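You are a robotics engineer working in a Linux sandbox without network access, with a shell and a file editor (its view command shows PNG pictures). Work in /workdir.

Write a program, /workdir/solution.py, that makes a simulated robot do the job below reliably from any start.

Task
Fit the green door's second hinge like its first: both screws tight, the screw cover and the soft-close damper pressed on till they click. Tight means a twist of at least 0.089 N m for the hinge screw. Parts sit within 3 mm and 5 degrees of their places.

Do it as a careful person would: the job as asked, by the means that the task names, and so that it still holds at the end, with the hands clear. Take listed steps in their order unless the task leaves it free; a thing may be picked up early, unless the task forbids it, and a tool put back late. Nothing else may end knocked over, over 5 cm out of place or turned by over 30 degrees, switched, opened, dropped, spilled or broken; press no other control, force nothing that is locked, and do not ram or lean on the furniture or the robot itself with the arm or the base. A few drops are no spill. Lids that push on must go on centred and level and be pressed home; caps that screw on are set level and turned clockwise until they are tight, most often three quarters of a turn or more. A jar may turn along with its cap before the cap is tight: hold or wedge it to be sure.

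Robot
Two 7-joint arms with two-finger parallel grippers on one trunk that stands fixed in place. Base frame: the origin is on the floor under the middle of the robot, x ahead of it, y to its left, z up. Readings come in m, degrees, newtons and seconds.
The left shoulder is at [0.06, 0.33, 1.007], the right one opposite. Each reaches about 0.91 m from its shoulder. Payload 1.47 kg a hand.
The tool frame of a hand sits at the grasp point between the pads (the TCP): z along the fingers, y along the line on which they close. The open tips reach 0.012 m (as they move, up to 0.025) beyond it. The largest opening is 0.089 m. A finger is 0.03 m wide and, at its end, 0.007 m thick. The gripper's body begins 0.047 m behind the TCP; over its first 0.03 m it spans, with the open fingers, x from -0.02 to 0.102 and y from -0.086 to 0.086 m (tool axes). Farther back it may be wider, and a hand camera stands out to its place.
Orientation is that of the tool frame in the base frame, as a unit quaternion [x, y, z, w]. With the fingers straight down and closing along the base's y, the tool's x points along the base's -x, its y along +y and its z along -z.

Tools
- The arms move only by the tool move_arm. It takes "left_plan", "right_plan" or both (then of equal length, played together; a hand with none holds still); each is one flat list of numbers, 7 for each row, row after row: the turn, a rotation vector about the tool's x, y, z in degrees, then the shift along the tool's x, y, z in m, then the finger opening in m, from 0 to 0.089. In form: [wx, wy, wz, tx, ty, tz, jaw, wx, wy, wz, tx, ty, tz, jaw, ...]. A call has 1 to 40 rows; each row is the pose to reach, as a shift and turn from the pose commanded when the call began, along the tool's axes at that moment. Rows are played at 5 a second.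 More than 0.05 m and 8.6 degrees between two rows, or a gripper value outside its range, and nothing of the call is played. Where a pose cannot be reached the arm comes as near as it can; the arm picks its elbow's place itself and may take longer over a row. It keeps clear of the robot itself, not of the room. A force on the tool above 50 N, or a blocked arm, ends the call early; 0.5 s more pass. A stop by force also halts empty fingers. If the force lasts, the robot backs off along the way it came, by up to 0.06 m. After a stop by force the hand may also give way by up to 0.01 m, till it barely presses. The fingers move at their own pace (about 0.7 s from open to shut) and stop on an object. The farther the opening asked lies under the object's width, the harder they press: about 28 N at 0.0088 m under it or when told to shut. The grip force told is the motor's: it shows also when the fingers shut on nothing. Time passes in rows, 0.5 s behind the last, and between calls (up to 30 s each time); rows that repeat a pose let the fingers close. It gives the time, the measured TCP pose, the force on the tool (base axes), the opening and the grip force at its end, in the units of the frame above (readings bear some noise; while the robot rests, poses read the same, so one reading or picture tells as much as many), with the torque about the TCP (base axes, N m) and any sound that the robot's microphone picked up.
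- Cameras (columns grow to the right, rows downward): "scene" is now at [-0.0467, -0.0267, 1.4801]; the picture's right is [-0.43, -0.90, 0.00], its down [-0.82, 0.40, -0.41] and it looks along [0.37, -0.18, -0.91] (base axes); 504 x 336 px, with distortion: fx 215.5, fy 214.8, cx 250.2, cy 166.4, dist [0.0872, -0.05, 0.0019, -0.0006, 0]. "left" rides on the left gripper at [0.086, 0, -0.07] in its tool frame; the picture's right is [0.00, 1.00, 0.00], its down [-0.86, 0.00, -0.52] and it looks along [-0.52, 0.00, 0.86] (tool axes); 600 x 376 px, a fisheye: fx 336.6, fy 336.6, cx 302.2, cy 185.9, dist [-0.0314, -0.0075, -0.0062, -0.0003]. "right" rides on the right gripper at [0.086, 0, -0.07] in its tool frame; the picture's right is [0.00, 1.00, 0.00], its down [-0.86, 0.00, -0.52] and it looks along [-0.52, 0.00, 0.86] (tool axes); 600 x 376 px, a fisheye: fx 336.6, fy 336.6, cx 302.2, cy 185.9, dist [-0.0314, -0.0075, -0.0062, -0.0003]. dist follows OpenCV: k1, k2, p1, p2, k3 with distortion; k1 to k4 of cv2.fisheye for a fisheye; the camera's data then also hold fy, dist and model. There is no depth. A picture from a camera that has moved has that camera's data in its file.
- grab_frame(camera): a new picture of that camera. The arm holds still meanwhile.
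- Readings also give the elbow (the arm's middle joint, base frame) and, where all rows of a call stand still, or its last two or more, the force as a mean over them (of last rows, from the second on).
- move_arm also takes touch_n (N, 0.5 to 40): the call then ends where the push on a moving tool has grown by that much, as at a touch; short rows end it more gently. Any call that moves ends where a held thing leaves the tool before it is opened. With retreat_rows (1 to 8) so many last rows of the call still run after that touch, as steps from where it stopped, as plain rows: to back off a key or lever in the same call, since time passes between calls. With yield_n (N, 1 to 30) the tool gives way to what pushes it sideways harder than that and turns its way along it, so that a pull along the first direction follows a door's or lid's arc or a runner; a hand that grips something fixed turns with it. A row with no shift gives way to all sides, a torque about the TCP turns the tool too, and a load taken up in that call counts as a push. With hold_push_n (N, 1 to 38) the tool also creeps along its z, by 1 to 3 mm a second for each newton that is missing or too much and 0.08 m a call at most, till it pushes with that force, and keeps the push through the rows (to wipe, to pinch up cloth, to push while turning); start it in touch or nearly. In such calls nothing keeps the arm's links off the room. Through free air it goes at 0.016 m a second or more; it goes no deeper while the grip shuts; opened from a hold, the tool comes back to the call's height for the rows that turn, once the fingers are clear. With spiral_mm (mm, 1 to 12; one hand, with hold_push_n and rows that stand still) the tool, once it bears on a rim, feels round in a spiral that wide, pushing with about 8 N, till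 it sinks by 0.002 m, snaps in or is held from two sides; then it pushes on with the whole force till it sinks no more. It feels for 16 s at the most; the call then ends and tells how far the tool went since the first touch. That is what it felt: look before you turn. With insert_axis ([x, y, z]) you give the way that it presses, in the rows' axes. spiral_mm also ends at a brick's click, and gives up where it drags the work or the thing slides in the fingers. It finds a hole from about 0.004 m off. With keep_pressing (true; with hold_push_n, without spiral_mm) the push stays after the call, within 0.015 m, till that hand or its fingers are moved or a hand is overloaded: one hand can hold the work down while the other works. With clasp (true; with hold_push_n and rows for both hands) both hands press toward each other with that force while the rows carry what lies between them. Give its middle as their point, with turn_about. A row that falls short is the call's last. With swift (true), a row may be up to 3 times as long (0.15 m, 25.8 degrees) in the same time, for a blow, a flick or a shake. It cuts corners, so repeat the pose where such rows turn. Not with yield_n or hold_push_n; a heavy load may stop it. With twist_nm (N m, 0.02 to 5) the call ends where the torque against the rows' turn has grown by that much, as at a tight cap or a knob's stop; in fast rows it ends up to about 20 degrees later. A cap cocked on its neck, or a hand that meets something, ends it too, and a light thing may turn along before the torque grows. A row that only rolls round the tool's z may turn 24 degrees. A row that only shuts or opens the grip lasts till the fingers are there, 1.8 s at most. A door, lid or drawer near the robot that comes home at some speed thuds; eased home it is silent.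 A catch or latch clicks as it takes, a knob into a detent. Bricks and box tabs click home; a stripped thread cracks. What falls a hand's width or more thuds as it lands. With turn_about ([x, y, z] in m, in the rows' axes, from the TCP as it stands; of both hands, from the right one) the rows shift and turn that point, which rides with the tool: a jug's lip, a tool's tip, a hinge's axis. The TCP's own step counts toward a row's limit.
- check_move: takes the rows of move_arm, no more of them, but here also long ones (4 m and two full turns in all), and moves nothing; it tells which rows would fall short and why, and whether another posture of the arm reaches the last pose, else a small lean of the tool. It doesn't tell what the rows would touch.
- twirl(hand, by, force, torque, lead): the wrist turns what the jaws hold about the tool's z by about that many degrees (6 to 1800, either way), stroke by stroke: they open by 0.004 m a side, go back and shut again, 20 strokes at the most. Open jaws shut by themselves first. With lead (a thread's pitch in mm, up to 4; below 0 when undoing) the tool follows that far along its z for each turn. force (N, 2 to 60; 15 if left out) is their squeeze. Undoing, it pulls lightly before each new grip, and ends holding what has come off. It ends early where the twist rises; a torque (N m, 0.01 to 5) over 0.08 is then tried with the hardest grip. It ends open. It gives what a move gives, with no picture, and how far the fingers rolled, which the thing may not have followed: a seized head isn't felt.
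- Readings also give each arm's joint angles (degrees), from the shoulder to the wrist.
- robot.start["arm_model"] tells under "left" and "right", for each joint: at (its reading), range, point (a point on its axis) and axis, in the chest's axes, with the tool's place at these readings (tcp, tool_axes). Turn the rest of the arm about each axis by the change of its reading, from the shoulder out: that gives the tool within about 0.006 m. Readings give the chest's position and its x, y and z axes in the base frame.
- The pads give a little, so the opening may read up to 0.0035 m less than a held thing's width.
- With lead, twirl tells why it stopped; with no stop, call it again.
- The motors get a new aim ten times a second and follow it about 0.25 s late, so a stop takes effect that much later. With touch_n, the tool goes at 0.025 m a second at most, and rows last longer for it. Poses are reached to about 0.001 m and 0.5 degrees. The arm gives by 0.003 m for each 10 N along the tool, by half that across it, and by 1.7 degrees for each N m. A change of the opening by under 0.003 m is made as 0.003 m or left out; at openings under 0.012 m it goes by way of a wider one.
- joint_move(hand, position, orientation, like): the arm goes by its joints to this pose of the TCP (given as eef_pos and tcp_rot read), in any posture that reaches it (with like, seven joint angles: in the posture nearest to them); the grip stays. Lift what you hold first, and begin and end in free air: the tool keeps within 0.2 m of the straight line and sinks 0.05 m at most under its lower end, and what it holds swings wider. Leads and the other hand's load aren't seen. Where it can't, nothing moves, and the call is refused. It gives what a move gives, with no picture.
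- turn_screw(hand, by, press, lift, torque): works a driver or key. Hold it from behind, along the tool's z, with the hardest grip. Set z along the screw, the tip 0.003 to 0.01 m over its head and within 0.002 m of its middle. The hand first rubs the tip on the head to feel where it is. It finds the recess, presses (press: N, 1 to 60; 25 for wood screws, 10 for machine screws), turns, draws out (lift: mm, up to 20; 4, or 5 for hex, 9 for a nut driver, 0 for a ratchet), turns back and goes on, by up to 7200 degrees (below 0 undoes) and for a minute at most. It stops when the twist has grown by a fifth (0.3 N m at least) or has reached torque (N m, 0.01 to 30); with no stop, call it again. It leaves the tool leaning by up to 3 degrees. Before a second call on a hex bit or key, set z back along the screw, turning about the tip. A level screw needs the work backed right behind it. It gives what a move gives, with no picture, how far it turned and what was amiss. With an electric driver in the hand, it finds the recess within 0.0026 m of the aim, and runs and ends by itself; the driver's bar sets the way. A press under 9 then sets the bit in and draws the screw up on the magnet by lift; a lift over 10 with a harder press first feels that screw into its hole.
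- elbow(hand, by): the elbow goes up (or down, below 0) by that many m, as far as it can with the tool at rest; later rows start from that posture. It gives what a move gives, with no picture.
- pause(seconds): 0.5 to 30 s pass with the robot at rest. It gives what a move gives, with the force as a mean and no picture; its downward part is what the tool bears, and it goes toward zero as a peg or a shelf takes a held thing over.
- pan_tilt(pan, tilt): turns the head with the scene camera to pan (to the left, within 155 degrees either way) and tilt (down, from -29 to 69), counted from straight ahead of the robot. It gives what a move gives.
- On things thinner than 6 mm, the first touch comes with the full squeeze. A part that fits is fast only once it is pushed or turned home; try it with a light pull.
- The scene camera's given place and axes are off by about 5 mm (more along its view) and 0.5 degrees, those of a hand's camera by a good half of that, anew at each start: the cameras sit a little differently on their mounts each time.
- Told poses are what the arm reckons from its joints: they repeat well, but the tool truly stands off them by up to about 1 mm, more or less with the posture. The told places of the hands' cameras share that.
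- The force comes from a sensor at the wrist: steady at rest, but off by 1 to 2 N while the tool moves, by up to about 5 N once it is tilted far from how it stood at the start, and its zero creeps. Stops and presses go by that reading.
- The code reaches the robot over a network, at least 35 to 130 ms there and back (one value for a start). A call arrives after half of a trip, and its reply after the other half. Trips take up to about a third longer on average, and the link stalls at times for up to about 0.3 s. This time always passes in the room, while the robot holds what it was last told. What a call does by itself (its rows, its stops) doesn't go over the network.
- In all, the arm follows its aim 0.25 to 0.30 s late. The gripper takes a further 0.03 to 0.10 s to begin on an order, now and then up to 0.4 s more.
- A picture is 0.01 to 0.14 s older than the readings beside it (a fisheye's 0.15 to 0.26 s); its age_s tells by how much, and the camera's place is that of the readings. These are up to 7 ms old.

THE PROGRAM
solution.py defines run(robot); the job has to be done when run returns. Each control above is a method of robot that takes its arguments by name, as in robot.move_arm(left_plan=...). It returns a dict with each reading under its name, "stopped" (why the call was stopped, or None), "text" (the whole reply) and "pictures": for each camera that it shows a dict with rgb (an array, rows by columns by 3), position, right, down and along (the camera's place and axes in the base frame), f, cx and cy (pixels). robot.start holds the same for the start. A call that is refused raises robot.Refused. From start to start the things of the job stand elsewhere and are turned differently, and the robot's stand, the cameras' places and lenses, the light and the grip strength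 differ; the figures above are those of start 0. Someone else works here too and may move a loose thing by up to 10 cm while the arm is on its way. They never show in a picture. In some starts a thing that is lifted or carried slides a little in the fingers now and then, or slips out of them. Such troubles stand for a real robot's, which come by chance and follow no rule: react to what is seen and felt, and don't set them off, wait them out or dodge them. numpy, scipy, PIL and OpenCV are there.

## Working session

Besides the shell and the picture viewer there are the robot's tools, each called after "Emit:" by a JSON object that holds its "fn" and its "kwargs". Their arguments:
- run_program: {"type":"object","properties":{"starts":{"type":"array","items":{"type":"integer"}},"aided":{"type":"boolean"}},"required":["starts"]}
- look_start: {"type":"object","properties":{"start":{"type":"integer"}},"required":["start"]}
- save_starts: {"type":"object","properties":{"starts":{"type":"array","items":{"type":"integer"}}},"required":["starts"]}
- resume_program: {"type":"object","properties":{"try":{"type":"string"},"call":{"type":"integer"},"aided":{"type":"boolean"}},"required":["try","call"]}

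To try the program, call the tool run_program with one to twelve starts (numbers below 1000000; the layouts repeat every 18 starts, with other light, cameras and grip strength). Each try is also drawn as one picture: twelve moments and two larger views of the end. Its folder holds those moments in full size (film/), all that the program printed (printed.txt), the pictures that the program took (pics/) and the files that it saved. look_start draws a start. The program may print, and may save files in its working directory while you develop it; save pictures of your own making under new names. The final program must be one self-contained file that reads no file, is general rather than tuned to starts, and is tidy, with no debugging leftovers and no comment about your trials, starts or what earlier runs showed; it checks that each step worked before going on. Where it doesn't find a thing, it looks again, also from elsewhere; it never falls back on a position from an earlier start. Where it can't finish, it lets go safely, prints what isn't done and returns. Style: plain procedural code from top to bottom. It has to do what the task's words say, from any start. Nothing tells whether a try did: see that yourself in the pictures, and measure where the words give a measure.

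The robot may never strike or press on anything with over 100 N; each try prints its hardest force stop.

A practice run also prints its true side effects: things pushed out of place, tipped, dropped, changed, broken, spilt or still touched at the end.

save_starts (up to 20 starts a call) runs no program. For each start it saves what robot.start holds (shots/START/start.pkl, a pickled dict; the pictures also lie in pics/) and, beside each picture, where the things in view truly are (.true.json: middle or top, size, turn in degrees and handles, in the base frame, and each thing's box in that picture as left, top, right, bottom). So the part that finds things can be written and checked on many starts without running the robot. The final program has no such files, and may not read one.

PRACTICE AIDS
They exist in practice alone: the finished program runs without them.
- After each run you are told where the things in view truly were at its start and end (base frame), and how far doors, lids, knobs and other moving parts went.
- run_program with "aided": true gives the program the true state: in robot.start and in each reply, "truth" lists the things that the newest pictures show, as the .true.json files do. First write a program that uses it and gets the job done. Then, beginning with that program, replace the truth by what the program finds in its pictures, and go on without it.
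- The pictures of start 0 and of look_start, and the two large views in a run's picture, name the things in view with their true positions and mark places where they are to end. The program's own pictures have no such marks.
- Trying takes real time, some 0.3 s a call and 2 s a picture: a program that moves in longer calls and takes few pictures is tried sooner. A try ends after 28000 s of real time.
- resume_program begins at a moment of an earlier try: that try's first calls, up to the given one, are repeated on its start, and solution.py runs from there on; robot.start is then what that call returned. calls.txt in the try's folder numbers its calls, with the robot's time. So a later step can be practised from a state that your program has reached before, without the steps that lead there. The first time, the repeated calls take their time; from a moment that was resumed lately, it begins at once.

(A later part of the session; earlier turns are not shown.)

Emit:
{"fn": "resume_program", "kwargs": {"try": "024_start0", "call": 72, "aided": true}}

```text
start 0: the program ran to its end; ended at 239 s after 18 calls; force stops 0; side effects: dh screw1 is still touched; picture: runs/030_start0/film.png
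truly, at the start (base frame, m): loose cup hinge middle [0.297, -0.238, 0.752], turned -15.0 degrees; hinge screw middle [0.351, -0.068, 0.743], turned -113.0 degrees; hinge screw middle [0.357, -0.134, 0.743], turned -34.0 degrees; hinge screw cover middle [0.274, -0.059, 0.745], turned 12.0 degrees; soft-close damper middle [0.282, 0.062, 0.751], turned 137.0 degrees; electric cross screwdriver middle [0.469, -0.235, 0.899], turned -91.0 degrees; way bar (green end pushed in: it drives in; red: o middle [0.464, -0.235, 0.848], slid to 0.005 (shut -0.005, open 0.005); electric cross screwdriver shaft middle [0.47, -0.235, 0.795], turned to 0.0 degrees (shut 0.0, open 360.0); tool block middle [0.47, -0.235, 0.775], turned -91.0 degrees; hinge leaflet middle [0.709, -0.015, 0.873], turned -90.0 degrees; handover label middle [0.433, 0.335, 0.8], turned -90.0 degrees; label feeder middle [0.473, 0.335, 0.77], turned -90.0 degrees
truly, at the end (base frame, m): loose cup hinge middle [0.388, -0.055, 0.767], turned -90.0 degrees; hinge screw middle [0.297, 0.153, 0.743], turned 7.0 degrees; hinge screw middle [0.336, 0.006, 0.882], turned 85.0 degrees; hinge screw cover middle [0.274, -0.059, 0.745], turned 12.0 degrees; soft-close damper middle [0.282, 0.062, 0.751], turned 137.0 degrees; electric cross screwdriver middle [0.469, -0.235, 0.899], turned -91.0 degrees; way bar (green end pushed in: it drives in; red: o middle [0.464, -0.235, 0.848], slid to 0.005 (shut -0.005, open 0.005); electric cross screwdriver shaft middle [0.47, -0.235, 0.795], turned to 0.0 degrees (shut 0.0, open 360.0); tool block middle [0.47, -0.235, 0.775], turned -91.0 degrees; label feeder middle [0.473, 0.335, 0.77], turned -90.0 degrees; hinge leaflet middle [0.709, -0.015, 0.873], turned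 -90.0 degrees; handover box right inner wall middle [0.357, 0.432, 0.741], turned to -0.0 degrees (shut 90.0, open 0.0)
truly, parts that move: way bar (green end pushed in: it drives in; red: o slides from -5 (shut) to 5 (open) mm: 5 at the start, 5 to 5 on the way, 5 at the end; electric cross screwdriver shaft turns from 0 (shut) to 360 (open) degrees: 0 at the start, 0 to 0 on the way, 0 at the end; handover box right front ear turns from 90 (shut) to 0 (open) degrees: -0 at the start, -0 to -0 on the way, -0 at the end; handover box front wall turns from 90 (shut) to 0 (open) degrees: 0 at the start, 0 to 0 on the way, 0 at the end; handover box right outer wall turns from 90 (shut) to 0 (open) degrees: -0 at the start, -0 to -0 on the way, -0 at the end; handover box right wall top turns from 90 (shut) to 0 (open) degrees: -0 at the start, -0 to -0 on the way, -0 at the end; handover box right inner wall turns from 90 (shut) to 0 (open) degrees: -0 at the start, -0 to -0 on the way, -0 at the end; handover box right back ear turns from 90 (shut) to 0 (open) degrees: 0 at the start, 0 to 0 on the way, 0 at the end
== step 3 start the first screw at call 72
^^^^^^^
  File "solution.py", line 969, in check_hold
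    raise Setback(f"the {hand} hand does not hold the {STATE['held'][hand][0]}")
<run_path>.Setback: the right hand does not hold the first screw

== end at call 90 t 239.3
```

```bash
cd /workdir; cut -c1-200 runs/030_start0/trace.txt | tail -n +22
```

```text
#88 t232 r {'touch_n': 2} p[336.8   5.6 907.2] f-100 tilt0.2 F[-0.2 -0.3  1. ] T[-0.04  0.03 -0.02] jaw16.4 g3 stopped in row 4 (right hand): TOUCH
left -0.0014980370138293342
#89 t233 r  p[336.6   5.6 907.5] f-100 tilt0.1 F[ 0.2  0.1 -1.5] T[-0.07  0.03 -0.01] jaw16.4 g3 
#90 t239 r  p[336.6   5.5 907.3] f-100 tilt0.1 F[ 0.8  0.2 -2.7] T[-0.09  0.14 -0.06] jaw16.0 g28 
Traceback (most recent call last):
  File "solution.py", line 1318, in run
    else: work(robot,STEPS[st['step']:])
          ~~~~^^^^^^^^^^^^^^^^^^^^^^^^^^
  File "solution.py", line 1260, in work
    step(robot)
    ~~~~^^^^^^^
  File "solution.py", line 1310, in g
    STATE['step']=k; STATES[robot.n]=snap(); say('== step %d %s at call %d'%(k,title,robot.n)); return step(robot)
                                                                                                       ~~~~^^^^^^^
  File "solution.py", line 1252, in <lambda>
    ("start the first screw", lambda robot: start_screw(robot, 0)), ("start the second screw", lambda robot: start_screw(robot, 1)),
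                                            ~~~~~~~~~~~^^^^^^^^^^
  File "solution.py", line 1178, in start_screw
    hand_over(robot)
    ~~~~~~~~~^^^^^^^
  File "solution.py", line 1155, in hand_over
    check_hold("right")
    ~~~~~~~~~~^^^^^^^^^
  File "solution.py", line 969, in check_hold
    raise Setback(f"the {hand} hand does not hold the {STATE['held'][hand][0]}")
<run_path>.Setback: the right hand does not hold the first screw

^^^^^^^
  File "solution.py", line 969, in check_hold
    raise Setback(f"the {hand} hand does not hold the {STATE['held'][hand][0]}")
<run_path>.Setback: the right hand does not hold the first screw

== end at call 90 t 239.3
```

```bash
cd /workdir; ls; wc -l src/*.py dev/*.py
```

```text
__pycache__
dev
pics
runs
shots
solution.py
src
start0
view
    22 src/00_head.py
   149 src/10_geom.py
   151 src/20_fit.py
    85 src/25_models.py
   157 src/30_search.py
   103 src/40_motion.py
   191 src/50_world.py
   176 src/60_pick.py
   219 src/70_steps.py
    14 src/90_run.py
    14 dev/ba1.py
    19 dev/ba2.py
    42 dev/base.py
     6 dev/c.py
    16 dev/crop.py
    15 dev/d1.py
    29 dev/d2.py
    26 dev/d3.py
    14 dev/e1.py
    24 dev/ex1.py
    14 dev/ex2.py
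    17 dev/ex3.py
    20 dev/ex4.py
    17 dev/f1.py
    23 dev/f2.py
    12 dev/g1.py
     7 dev/g10.py
     9 dev/g2.py
    19 dev/g3.py
    21 dev/g4.py
    13 dev/g5.py
    19 dev/g6.py
    13 dev/g7.py
    13 dev/g8.py
    16 dev/g9.py
    72 dev/geo.py
     8 dev/h1.py
    24 dev/kin.py
    86 dev/lib.py
    14 dev/lm.py
    55 dev/log.py
    10 dev/m1.py
    15 dev/m2.py
    21 dev/m3.py
    16 dev/m4.py
    11 dev/mk.py
    13 dev/mont.py
    12 dev/o1.py
    14 dev/o2.py
     7 dev/p.py
    11 dev/q1.py
    35 dev/q2.py
    15 dev/q3.py
    20 dev/q4.py
    13 dev/t.py
     3 dev/v.py
  2180 total
```

```bash
cd /workdir; cat src/00_head.py src/10_geom.py src/20_fit.py src/25_models.py
```

```text
"""Fits the door's second cup hinge: hinge into its bore, two screws, screw cover, soft-close damper."""
import cv2
import numpy as np
from numpy.linalg import inv
from scipy import ndimage
from scipy.spatial.transform import Rotation

MM = 0.001
FLIP = np.diag([1.0, -1.0, -1.0, 1.0])
OPEN = 0.089
HANDS = ("left", "right")
SHOULDER = {"left": np.array([0.06, 0.33, 1.007]), "right": np.array([0.06, -0.33, 1.007])}
SURE = 0.38  # the share of a model's edges that the pictures have to confirm

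# What the program knows: the last reading, the jaws' orders, the cameras' mounts, the bench's height,
# the poses of the things that it has found, and what each hand holds (name, pose in the tool frame).
STATE = {}


class Setback(Exception):
    """A check has failed; the step has to be taken up again."""

# ---------------------------------------------------------------- geometry

def frame(position=(0, 0, 0), rotation=np.eye(3)):
    pose = np.eye(4)
    pose[:3, :3], pose[:3, 3] = rotation, position
    return pose


def shift(x=0.0, y=0.0, z=0.0):
    return frame((x, y, z))


def turn(axis, degrees):
    return frame(rotation=Rotation.from_euler(axis, degrees, degrees=True).as_matrix())


def nudge(six):
    """The pose made of a shift (m) and a rotation vector (rad)."""
    return frame(six[:3], Rotation.from_rotvec(six[3:]).as_matrix())


def as_six(pose):
    return np.r_[pose[:3, 3], Rotation.from_matrix(pose[:3, :3]).as_rotvec()]


def apply(pose, points):
    return np.asarray(points, float) @ pose[:3, :3].T + pose[:3, 3]


def unit(v):
    return v / (np.linalg.norm(v, axis=-1, keepdims=True) + 1e-12)


def wrap(degrees):
    return (degrees + 180.0) % 360.0 - 180.0


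def heading(vector):
    return float(np.degrees(np.arctan2(vector[1], vector[0])))


def angle_of(pose):
    return float(np.degrees(Rotation.from_matrix(pose[:3, :3]).magnitude()))


def tilt_of(pose):
    return float(np.degrees(np.arccos(np.clip(abs(pose[2, 2]), 0, 1))))


def upright(position, facing):
    """A tool pose with the fingers straight down and the camera's side toward the heading `facing`."""
    return shift(*position) @ turn("z", facing) @ FLIP


def tip_reach(jaw):
    """How far the finger tips stand beyond the TCP at this opening."""
    return float(np.interp(jaw, [0.0, 0.02, 0.04, 0.06, 0.075, 0.089], [0.0251, 0.0253, 0.0241, 0.0209, 0.0171, 0.012]))


def lens_pose(view):
    return view["tool"] @ STATE["mount"][view["hand"]]


def to_pixels(view, local):
    """Pixels of points given in the camera's own axes."""
    across = np.hypot(local[..., 0], local[..., 1]) + 1e-9
    angle = np.minimum(np.arctan2(across, local[..., 2]), 1.25)
    k, a2 = view["dist"], angle * angle
    scale = angle * (1 + a2 * (k[0] + a2 * (k[1] + a2 * (k[2] + a2 * k[3])))) / across
    return np.stack([view["cx"] + view["f"] * scale * local[..., 0], view["cy"] + view["fy"] * scale * local[..., 1]], -1)


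def project(view, points):
    return to_pixels(view, apply(inv(lens_pose(view)), points))


def sight_lines(view, pixels):
    pixels = np.asarray(pixels, float)
    a, b = (pixels[..., 0] - view["cx"]) / view["f"], (pixels[..., 1] - view["cy"]) / view["fy"]
    bent, k = np.hypot(a, b) + 1e-9, view["dist"]
    angle = bent
    for _ in range(10):
        a2 = angle * angle
        angle = bent / (1 + a2 * (k[0] + a2 * (k[1] + a2 * (k[2] + a2 * k[3]))))
    local = np.stack([np.sin(angle) * a / bent, np.sin(angle) * b / bent, np.cos(angle)], -1)
    return local @ lens_pose(view)[:3, :3].T


def on_level(view, pixels, height):
    """Where the sight lines of these pixels meet a level plane."""
    eye, lines = lens_pose(view)[:3, 3], sight_lines(view, pixels)
    return eye + lines * ((height - eye[2]) / lines[..., 2])[..., None]


def sample(image, pixels):
    flat = np.ascontiguousarray(pixels.reshape(-1, 2), np.float32)
    padded = np.concatenate([flat, np.zeros((-len(flat) % 512, 2), np.float32)]).reshape(-1, 512, 2)
    values = cv2.remap(image, padded, None, cv2.INTER_LINEAR, borderMode=cv2.BORDER_REPLICATE)
    return values.reshape((-1,) + image.shape[2:])[:len(flat)].reshape(pixels.shape[:-1] + image.shape[2:])


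def inside_picture(view, pixels, margin=3):
    rows, columns = view["rgb"].shape[:2]
    u, v = pixels[..., 0], pixels[..., 1]
    return (u > margin) & (u < columns - 1 - margin) & (v > margin) & (v < rows - 1 - margin)


def hidden_by(boxes, points, eye):
    """Which of the points lie behind one of the boxes (low corner, high corner), seen from the eye."""
    hidden = np.zeros(len(points), bool)
    step = 1.0 / np.where(np.abs(eye - points) < 1e-9, 1e-9, eye - points)
    for low, high in boxes:
        a, b = (low - points) * step, (high - points) * step
        enter, leave = np.minimum(a, b).max(1), np.maximum(a, b).min(1)
        hidden |= (enter < leave) & (leave > 0) & (enter < 1)
    return hidden


def finger_boxes(jaw):
    """The fingers and their links as boxes in the tool frame."""
    tip, inner, boxes = tip_reach(jaw), jaw / 2, []
    for half, near, far, back, front in ((0.016, 0.0, 0.007, -0.047, 0.0), (0.012, 0.0, 0.0125, -0.047, -0.012),
                                         (0.019, 0.003, 0.022, -0.056, -0.031), (0.019, 0.0, 0.045, -0.09, -0.048)):
        for side in (1, -1):
            ys = sorted((side * (inner + near), side * (inner + far)))
            boxes.append([[-half, ys[0], tip + back], [half, ys[1], tip + front]])
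    return np.array(boxes)


def box_points(box, step):
    """Points over the faces of a box (low corner, high corner)."""
    axes = [np.linspace(low, high, int(np.ceil((high - low) / step)) + 1) for low, high in box.T]
    grid = np.stack(np.meshgrid(*axes, indexing="ij"), -1).reshape(-1, 3)
    return grid[((grid == box[0]) | (grid == box[1])).any(1)]


def box_distance(boxes, points):
    """How far each point lies outside the nearest box; below zero inside."""
    gaps = np.maximum(boxes[:, 0] - points[:, None], points[:, None] - boxes[:, 1])
    return (np.linalg.norm(np.maximum(gaps, 0), axis=2) + np.minimum(gaps.max(2), 0)).min(1)


def grown(boxes, margin):
    return boxes + np.array([[-margin], [margin]])


def top_of(shape, pose):
    return max(apply(pose, box_points(box, 1.0))[:, 2].max() for box in shape["boxes"])

# ---------------------------------------------------------------- edge models and their fit to pictures

def line(start, end, weight=1.0, spacing=1.5):
    """Samples along a straight edge given in mm: rows of point, direction and weight."""
    start, end = np.array(start, float), np.array(end, float)
    count = max(2, int(round(np.linalg.norm(end - start) / spacing)))
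    points = start + (end - start) * ((np.arange(count) + 0.5) / count)[:, None]
    return np.c_[points * MM, np.tile(unit(end - start), (count, 1)), np.full(count, weight)]


def arc(centre, radius, first=0, last=360, weight=1.0, axis=2, spacing=1.5):
    count = max(10, int(round(np.radians(last - first) * radius / spacing)))
    a = np.radians(first + (last - first) * (np.arange(count) + 0.5) / count)
    ring = np.roll(np.c_[np.cos(a), np.sin(a), 0 * a], axis + 1, axis=1)
    along = np.roll(np.c_[-np.sin(a), np.cos(a), 0 * a], axis + 1, axis=1)
    return np.c_[(np.array(centre, float) + radius * ring) * MM, along, np.full(count, weight)]


def rectangle(x0, x1, y0, y1, z, weight=1.0, spacing=1.5):
    return np.vstack([line((x0 + 0.8, y, z), (x1 - 0.8, y, z), weight, spacing) for y in (y0, y1)]
                     + [line((x, y0 + 0.8, z), (x, y1 - 0.8, z), weight, spacing) for x in (x0, x1)])


def box_edges(x0, x1, y0, y1, z0, z1, spacing=1.5):
    posts = [line((x, y, z0 + 0.8), (x, y, z1 - 0.8), 0.5, spacing) for x in (x0, x1) for y in (y0, y1)]
    return np.vstack([rectangle(x0, x1, y0, y1, z1, 1.0, spacing), rectangle(x0, x1, y0, y1, z0, 0.5, spacing)] + posts)


def model(edges, solids=(), rods=()):
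    """Edges, the boxes that can hide them (x0, x1, y0, y1, z0, z1) and round rods (start, end, radius), all in mm."""
    boxes = np.array(solids, float).reshape(-1, 3, 2).transpose(0, 2, 1) * MM
    return {"edges": np.vstack([np.zeros((0, 7)), *edges]), "boxes": boxes, "rods": rods}


def outline(shape, eye):
    """The edge samples that a model shows to an eye (model axes), with the outlines of its rods."""
    parts = [shape["edges"]]
    for start, end, radius in shape["rods"]:
        start, end = np.array(start, float), np.array(end, float)
        aside = unit(np.cross(end - start, eye / MM - (start + end) / 2)) * radius
        parts += [line(start + side * aside, end + side * aside, spacing=1.0) for side in (1, -1)]
    edges = np.vstack(parts)
    end_on = np.abs((unit(eye - edges[:, :3]) * edges[:, 3:6]).sum(1)) > 0.94
    return edges[~hidden_by(grown(shape["boxes"], -0.0003), edges[:, :3], eye) & ~end_on]


def screens(view, shape):
    """What may hide a model in a view, as (boxes, pose): the fingers, what they hold and the other known things."""
    things = list(STATE["things"].items()) + [(name, view["tool"] @ grip) for name, grip in view["held"]]
    return [(grown(finger_boxes(view["jaw"]), 0.0008), view["tool"])] + view["screens"] + [
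        (grown(SHAPES[name]["boxes"], -0.0005), pose) for name, pose in things if SHAPES[name] is not shape and name != "keep off"]


def visible_edges(shape, pose, view):
    eye = lens_pose(view)[:3, 3]
    edges = outline(shape, apply(inv(pose), eye))
    points = apply(pose, edges[:, :3])
    shown = inside_picture(view, project(view, points))
    for boxes, place in screens(view, shape) if shape is not FINGERS else ():
        shown &= ~hidden_by(boxes, apply(inv(place), points), apply(inv(place), eye))
    return edges[shown]


def nearest_edges(view, pixels, along, normals, reach):
    """For each sample: how far across (px) the best picture edge lies, and how clear it is (0 to 1)."""
    steps = np.arange(-reach - 1.5, reach + 1.51, 0.5)
    spots = pixels[:, None] + steps[None, :, None] * normals[:, None]
    profile = sum(sample(view["tone"], spots + s * along[:, None]) for s in (-1.2, 0.0, 1.2)) / 3
    slope = np.linalg.norm(profile[:, 2:] - profile[:, :-2], axis=2)
    middle, steps = slope[:, 1:-1], steps[2:-2]
    level = np.linalg.norm(profile[:, 2:-2], axis=2) + 25.0
    clear = 1 - np.exp(-np.maximum(middle - view["noise"], 0) / level / 0.05)
    peaks = (middle >= slope[:, :-2]) & (middle > slope[:, 2:])
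    best = (peaks * (clear + 0.1 * middle / level) * np.exp(-0.5 * (steps / (0.8 * reach)) ** 2)).argmax(1)
    row = np.arange(len(best))
    before, top, after = slope[row, best], slope[row, best + 1], slope[row, best + 2]
    fine = np.clip(0.25 * (before - after) / np.minimum(before - 2 * top + after, -1e-6), -0.25, 0.25)
    return steps[best] + fine, (clear * peaks)[row, best]


def edge_terms(shape, pose, view, reach):
    """For each visible sample: how its pixel moves across the edge as the model moves in the camera's axes (six
    columns), how far off the picture's edge lies, how clear that is, and the sample's weight."""
    edges, in_lens = visible_edges(shape, pose, view), inv(lens_pose(view)) @ pose
    if len(edges) < 4:
        return np.zeros((0, 9))
    points = apply(in_lens, edges[:, :3])
    pixels = to_pixels(view, points)
    along = unit(to_pixels(view, apply(in_lens, edges[:, :3] + 0.0005 * edges[:, 3:6])) - pixels)
    normals = np.c_[-along[:, 1], along[:, 0]]
    slopes = np.stack([((to_pixels(view, points + step) - pixels) * normals).sum(1) for step in 1e-5 * np.eye(3)], 1) / 1e-5
    return np.c_[slopes, np.cross(points, slopes), np.c_[nearest_edges(view, pixels, along, normals, reach)], edges[:, 6]]


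def in_own_axes(terms, in_lens):
    """The six columns of edge_terms for motions along and about the model's own axes."""
    rotation, place = in_lens[:3, :3], in_lens[:3, 3]
    return np.c_[terms[:, :3] @ rotation, (terms[:, 3:6] - np.cross(place, terms[:, :3])) @ rotation]


def best_step(slopes, terms, reach, gone, freedom):
    """The robust least-squares step, held back by each motion's freedom, and the share of edges that then agree."""
    gaps, clears, weights = terms[:, 6:].T
    hold = (np.maximum(freedom, 1e-4) * np.tile(np.repeat([MM, np.pi / 180], 3), len(gone) // 6)) ** -2.0
    step = np.zeros(len(gone))
    for _ in range(5):
        trust = 0.5 * weights * clears / (1 + ((gaps - slopes @ step) / (0.35 * reach)) ** 2) ** 1.5
        step = np.linalg.solve(slopes.T @ (slopes * trust[:, None]) + np.diag(hold), slopes.T @ (trust * gaps) - gone * hold)
    return step, float((weights * clears * np.exp(-0.5 * ((gaps - slopes @ step) / 0.7) ** 2)).sum() / (weights.sum() + 3.0))


def fit_pose(shape, views, pose, freedom, reaches=(5, 4, 3, 2, 1.5, 1.5)):
    """Pulls a model onto the pictures' edges. `freedom` is how far each of its six motions may plausibly go
    (mm and degrees, model axes). Returns the pose and the share of its edges that the pictures confirm."""
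    first, share = pose, 0.0
    for reach in reaches:
        terms = [edge_terms(shape, pose, view, reach) for view in views]
        slopes = np.vstack([in_own_axes(t, inv(lens_pose(view)) @ pose) for t, view in zip(terms, views)])
        step, share = best_step(slopes, np.vstack(terms), reach, as_six(inv(first) @ pose), freedom)
        pose = pose @ nudge(step)
    return pose, share


def calibrate(views, door, reaches):
    """Finds how the cameras sit on the hands, from the open fingers and, if given, the door. Returns the door's pose."""
    first, freedom = door, [4, 4, 4, 0.4, 0.4, 0.4] * 2 + [20, 20, 3, 0.05, 0.05, 3]
    for reach in reaches:
        terms, slopes = [], []
        for view in views:
            column = 6 * HANDS.index(view["hand"])
            for shape, pose in ((FINGERS, view["tool"]), (DOOR, door)):
                if pose is not None:
                    terms.append(edge_terms(shape, pose, view, reach))
                    slopes.append(np.zeros((len(terms[-1]), 18)))
                    slopes[-1][:, column:column + 6] = -terms[-1][:, :6]
                    slopes[-1][:, 12:] = in_own_axes(terms[-1], inv(lens_pose(view)) @ pose) * (shape is DOOR)
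        gone = [as_six(inv(NOMINAL_MOUNT) @ STATE["mount"][hand]) for hand in HANDS]
        gone.append(np.zeros(6) if door is None else as_six(inv(first) @ door))
        step, _ = best_step(np.vstack(slopes), np.vstack(terms), reach, np.concatenate(gone), freedom)
        STATE["mount"] = {hand: STATE["mount"][hand] @ nudge(step[6 * k:6 * k + 6]) for k, hand in enumerate(HANDS)}
        door = None if door is None else door @ nudge(step[12:])
    return door


def make_view(picture, hand, tool, jaw, held=()):
    view = {key: picture[key] for key in ("rgb", "f", "fy", "cx", "cy", "dist")}
    tone = cv2.GaussianBlur(picture["rgb"].astype(np.float32), (0, 0), 0.6)
    grain = np.linalg.norm(tone[:, 1:] - tone[:, :-1], axis=2)
    view.update(hand=hand, tool=tool, jaw=jaw, held=held, screens=[], tone=tone, noise=1.2 * float(np.median(grain)))
    return view


# ---------------------------------------------------------------- the parts (mm)

NOMINAL_MOUNT = shift(0.086, 0.0, -0.07) @ turn("y", -31.15) @ turn("z", 90)

# Hinge: origin in the middle of the cup, level with the flange's underside; x toward the screws, the arm at -x.
HINGE = model(
    [box_edges(-71.4, -20.3, -8, 8, 8.6, 20.95), rectangle(-49.6, -37.55, -3.5, 3.5, 20.95), arc((-61.56, 0, 20.95), 3, weight=0.3),
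     arc((0, 0, 2), 18.9, 90, 270), line((-4.5, -4.2, 10.85), (-4.5, 4.2, 10.85), 0.5), line((-0.4, -8.4, 2), (-0.4, 8.4, 2), 0.5)]
    + [edge for s in (1, -1) for edge in (
        line((17.9, s * 5, 2), (17.9, s * 30, 2)), line((2.2, s * 31, 2), (17.1, s * 31, 2)), line((1.4, s * 19.5, 2), (1.4, s * 30.2, 2)),
        arc((9.5, s * 22.5, 2), 2.9), line((-19.8, s * 5.2, 10.85), (-5.5, s * 5.2, 10.85), 0.5), line((-14, s * 8.4, 2), (-0.9, s * 8.4, 2), 0.5))],
    [(-71.4, -20.3, -8, 8, 8.6, 20.95), (-26, -4.5, -5.2, 5.2, 3.5, 10.85), (1.4, 17.9, -31, 31, 0, 2),
     (-13.3, 13.3, -13.3, 13.3, -11.5, 2), (-17, 17, -8, 8, -11.5, 2), (-8, 8, -17, 17, -11.5, 2)])

# Damper: origin under the middle of its body, level with the skirts' lower ends; x along the plunger.
DAMPER = model(
    [box_edges(-15.16, 15.16, -10.58, 10.58, 9.9, 21.33), arc((28.14, 0, 15.6), 4.5, axis=0, weight=0.5)]
    + [line((-13.5, s * 10.63, 0), (13.5, s * 10.63, 0), 0.5) for s in (1, -1)]
    + [line((a * 14.26, s * w, 0.8), (a * 14.26, s * w, 8.4), 0.5) for s in (1, -1) for a in (1, -1) for w in (10.63, 8.45)],
    [(-15.16, 15.16, -10.58, 10.58, 9.9, 21.33), (-14.26, 14.26, 8.45, 10.63, 0, 11), (-14.26, 14.26, -10.63, -8.45, 0, 11),
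     (14, 28.14, -3.4, 3.4, 12.2, 19)], [((16.2, 0, 15.6), (27.1, 0, 15.6), 4.5)])

# Cover: origin in the middle of its underside, long side along y.
COVER = model([box_edges(-8.1, 8.1, -30.7, 30.7, 0, 9.9)], [(-8.1, 8.1, -30.7, 30.7, 0, 9.9)])

# Screw: origin under the head, x toward the point.
SCREW = model(
    [arc((x, 0, 0), radius, axis=0, weight=weight, spacing=1) for x, radius, weight in
     ((0, 4.45, 0.7), (-4, 3.75, 0.7), (-4, 2.55, 0.45), (12, 2.07, 0.5))],
    [(-4.1, 0, -3.1, 3.1, -3.1, 3.1), (-2.3, 0, -4.4, 4.4, -1.6, 1.6), (-2.3, 0, -1.6, 1.6, -4.4, 4.4), (0, 12, -1.7, 1.7, -1.7, 1.7)],
    [((0.5, 0, 0), (11.7, 0, 0), 2.3), ((-2.6, 0, 0), (0, 0, 0), 4.45)])

# Door: origin in the middle of the empty bore on the top face, x away from the hinge edge, the first hinge at y = 160.
CLAMPS = [(90.5, 150.5, -94, -64, -22, 6), (90.5, 150.5, 224, 254, -22, 6)]
DOOR = model(
    [rectangle(-22.5, 180.5, -68, 228, 0, 0.5, spacing=4), arc((0, 0, 0), 17.3, weight=1.5)]
    + [arc((9.5, s * 22.5, 0), 2.3, weight=2) for s in (1, -1)] + [rectangle(*c[:4], c[5], 0.5, spacing=4) for c in CLAMPS],
    [(-22.5, 180.5, -68, 228, -22, 0), (-25, 183, -70.5, 230.5, -22, -18)])
DOOR_FITTINGS = model([], [(-71.4, -20, 152, 168, 8.6, 21), (-56.2, -12.9, 149.4, 170.6, 11.9, 33.3),
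                           (-20, 17.6, 141, 179, 0, 11), (1.4, 17.6, 129, 191, 0, 11.7)] + CLAMPS)

# The two wooden holders on the bench: origin in the middle of the top face.
RACK = model([rectangle(-14, 14, -40, 40, 0)] + [arc((0, s * 20, 0), 2.55) for s in (1, -1)], [(-14, 14, -40, 40, -16, 0)])
CUP_BLOCK = model([rectangle(-28, 28, -32, 32, 0), arc((0, 0, 0), 17.85)], [(-28, 28, -32, 32, -18, 0)])

# The wide open fingers in the tool frame.
FINGERS = model([edge for s in (1, -1) for edge in (
    line((-10, s * 44.6, 11), (10, s * 44.6, 11), 0.4), line((-15, s * 44.72, 5), (-15, s * 44.72, -24), 0.4),
    line((16, s * 51.3, 7), (16, s * 51.3, -1), 0.4), line((9, s * 57.45, -3), (9, s * 57.45, -12), 0.4),
    line((15, s * 47.3, 10.86), (15, s * 50.8, 10.86), 0.4))])

# Driver: origin at the bit's tip, z up the shaft, the way bar along x with its red end out at -x.
DRIVER = model(
    [box_edges(-31, 20.2, -3.8, 3.8, 98, 107, spacing=0.7)] + [edge for a in (1, -1) for edge in (
        *(line((-12, a * 20.95, z), (12, a * 20.95, z)) for z in (126, 190)),
        *(line((x, a * 20.95, 127), (x, a * 20.95, 189), 0.7) for x in (13, -13)),
        *(line((a * 1.5, b * 2.1, 220.7), (a * 1.5, b * 5.7, 220.7), 1, 0.7) for b in (1, -1)),
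        *(line((b * 2.1, a * 1.5, 220.7), (b * 5.7, a * 1.5, 220.7), 1, 0.7) for b in (1, -1)))],
    [(-20.75, 20.75, -15, 15, 118, 214.5), (-15, 15, -20.75, 20.75, 118, 214.5), (-19, 19, -19, 19, 114, 218.5),
     (-15, 15, -15, 15, 112, 220.5), (-13, 13, -13, 13, 86, 112), (-31, 20.2, -3.8, 3.8, 98, 107), (-3, 3, -3, 3, 0, 86)],
    [rod for a in (14.75, -14.75) for b, z in ((14.75, 118.3), (-14.75, 214.5)) for rod in (
        ((a, b, 118), (a, b, 213), 6), ((a, -14, z), (a, 14, z), 6), ((-14, a, z), (14, a, z), 6))])

# The driver's block: origin in the middle of the top face.
TOOL_BLOCK = model([box_edges(-35, 35, -52.5, 52.5, -70, 0, spacing=3), arc((0, 0, 0), 4.2, weight=2, spacing=1)],
                   [(-35, 35, -52.5, 52.5, -70, 0)])

# Room to keep off, in the door's axes: the leaflet that leans behind the door and the label feeder beside it.
KEEP_OFF = model([], [(x, 400, -210, 310, -22, z) for x, z in ((185, 45), (235, 105), (280, 170), (325, 245))]
                 + [(-22, 112, 348, 432, -22, 42)])

# The gripper's body, its camera and the wrist in the tool frame.
HAND_BODY = model([], [(-38, 38, -56, 56, -170, -50), (30, 110, -22, 22, -125, -55), (-58, 0, -20, 20, -135, -88),
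                       (-50, 50, -50, 50, -240, -170)])

SHAPES = {"door": DOOR, "fittings": DOOR_FITTINGS, "keep off": KEEP_OFF, "rack": RACK, "cup block": CUP_BLOCK,
          "tool block": TOOL_BLOCK, "driver": DRIVER, "hinge": HINGE, "damper": DAMPER, "cover": COVER,
          "first screw": SCREW, "second screw": SCREW}
SCREWS = ("first screw", "second screw")
LOOSE_PARTS = ("hinge", "damper", "cover") + SCREWS

# The parts' places in the hinge's axes.
SEATS = {"hinge": np.eye(4), "cover": shift(0.0095, 0, 0.00175), "damper": shift(-0.041, 0, 0.0119)}
HOLES = [shift(0.0095, side * 0.0225, 0.002) @ turn("y", 90) for side in (-1, 1)]
```

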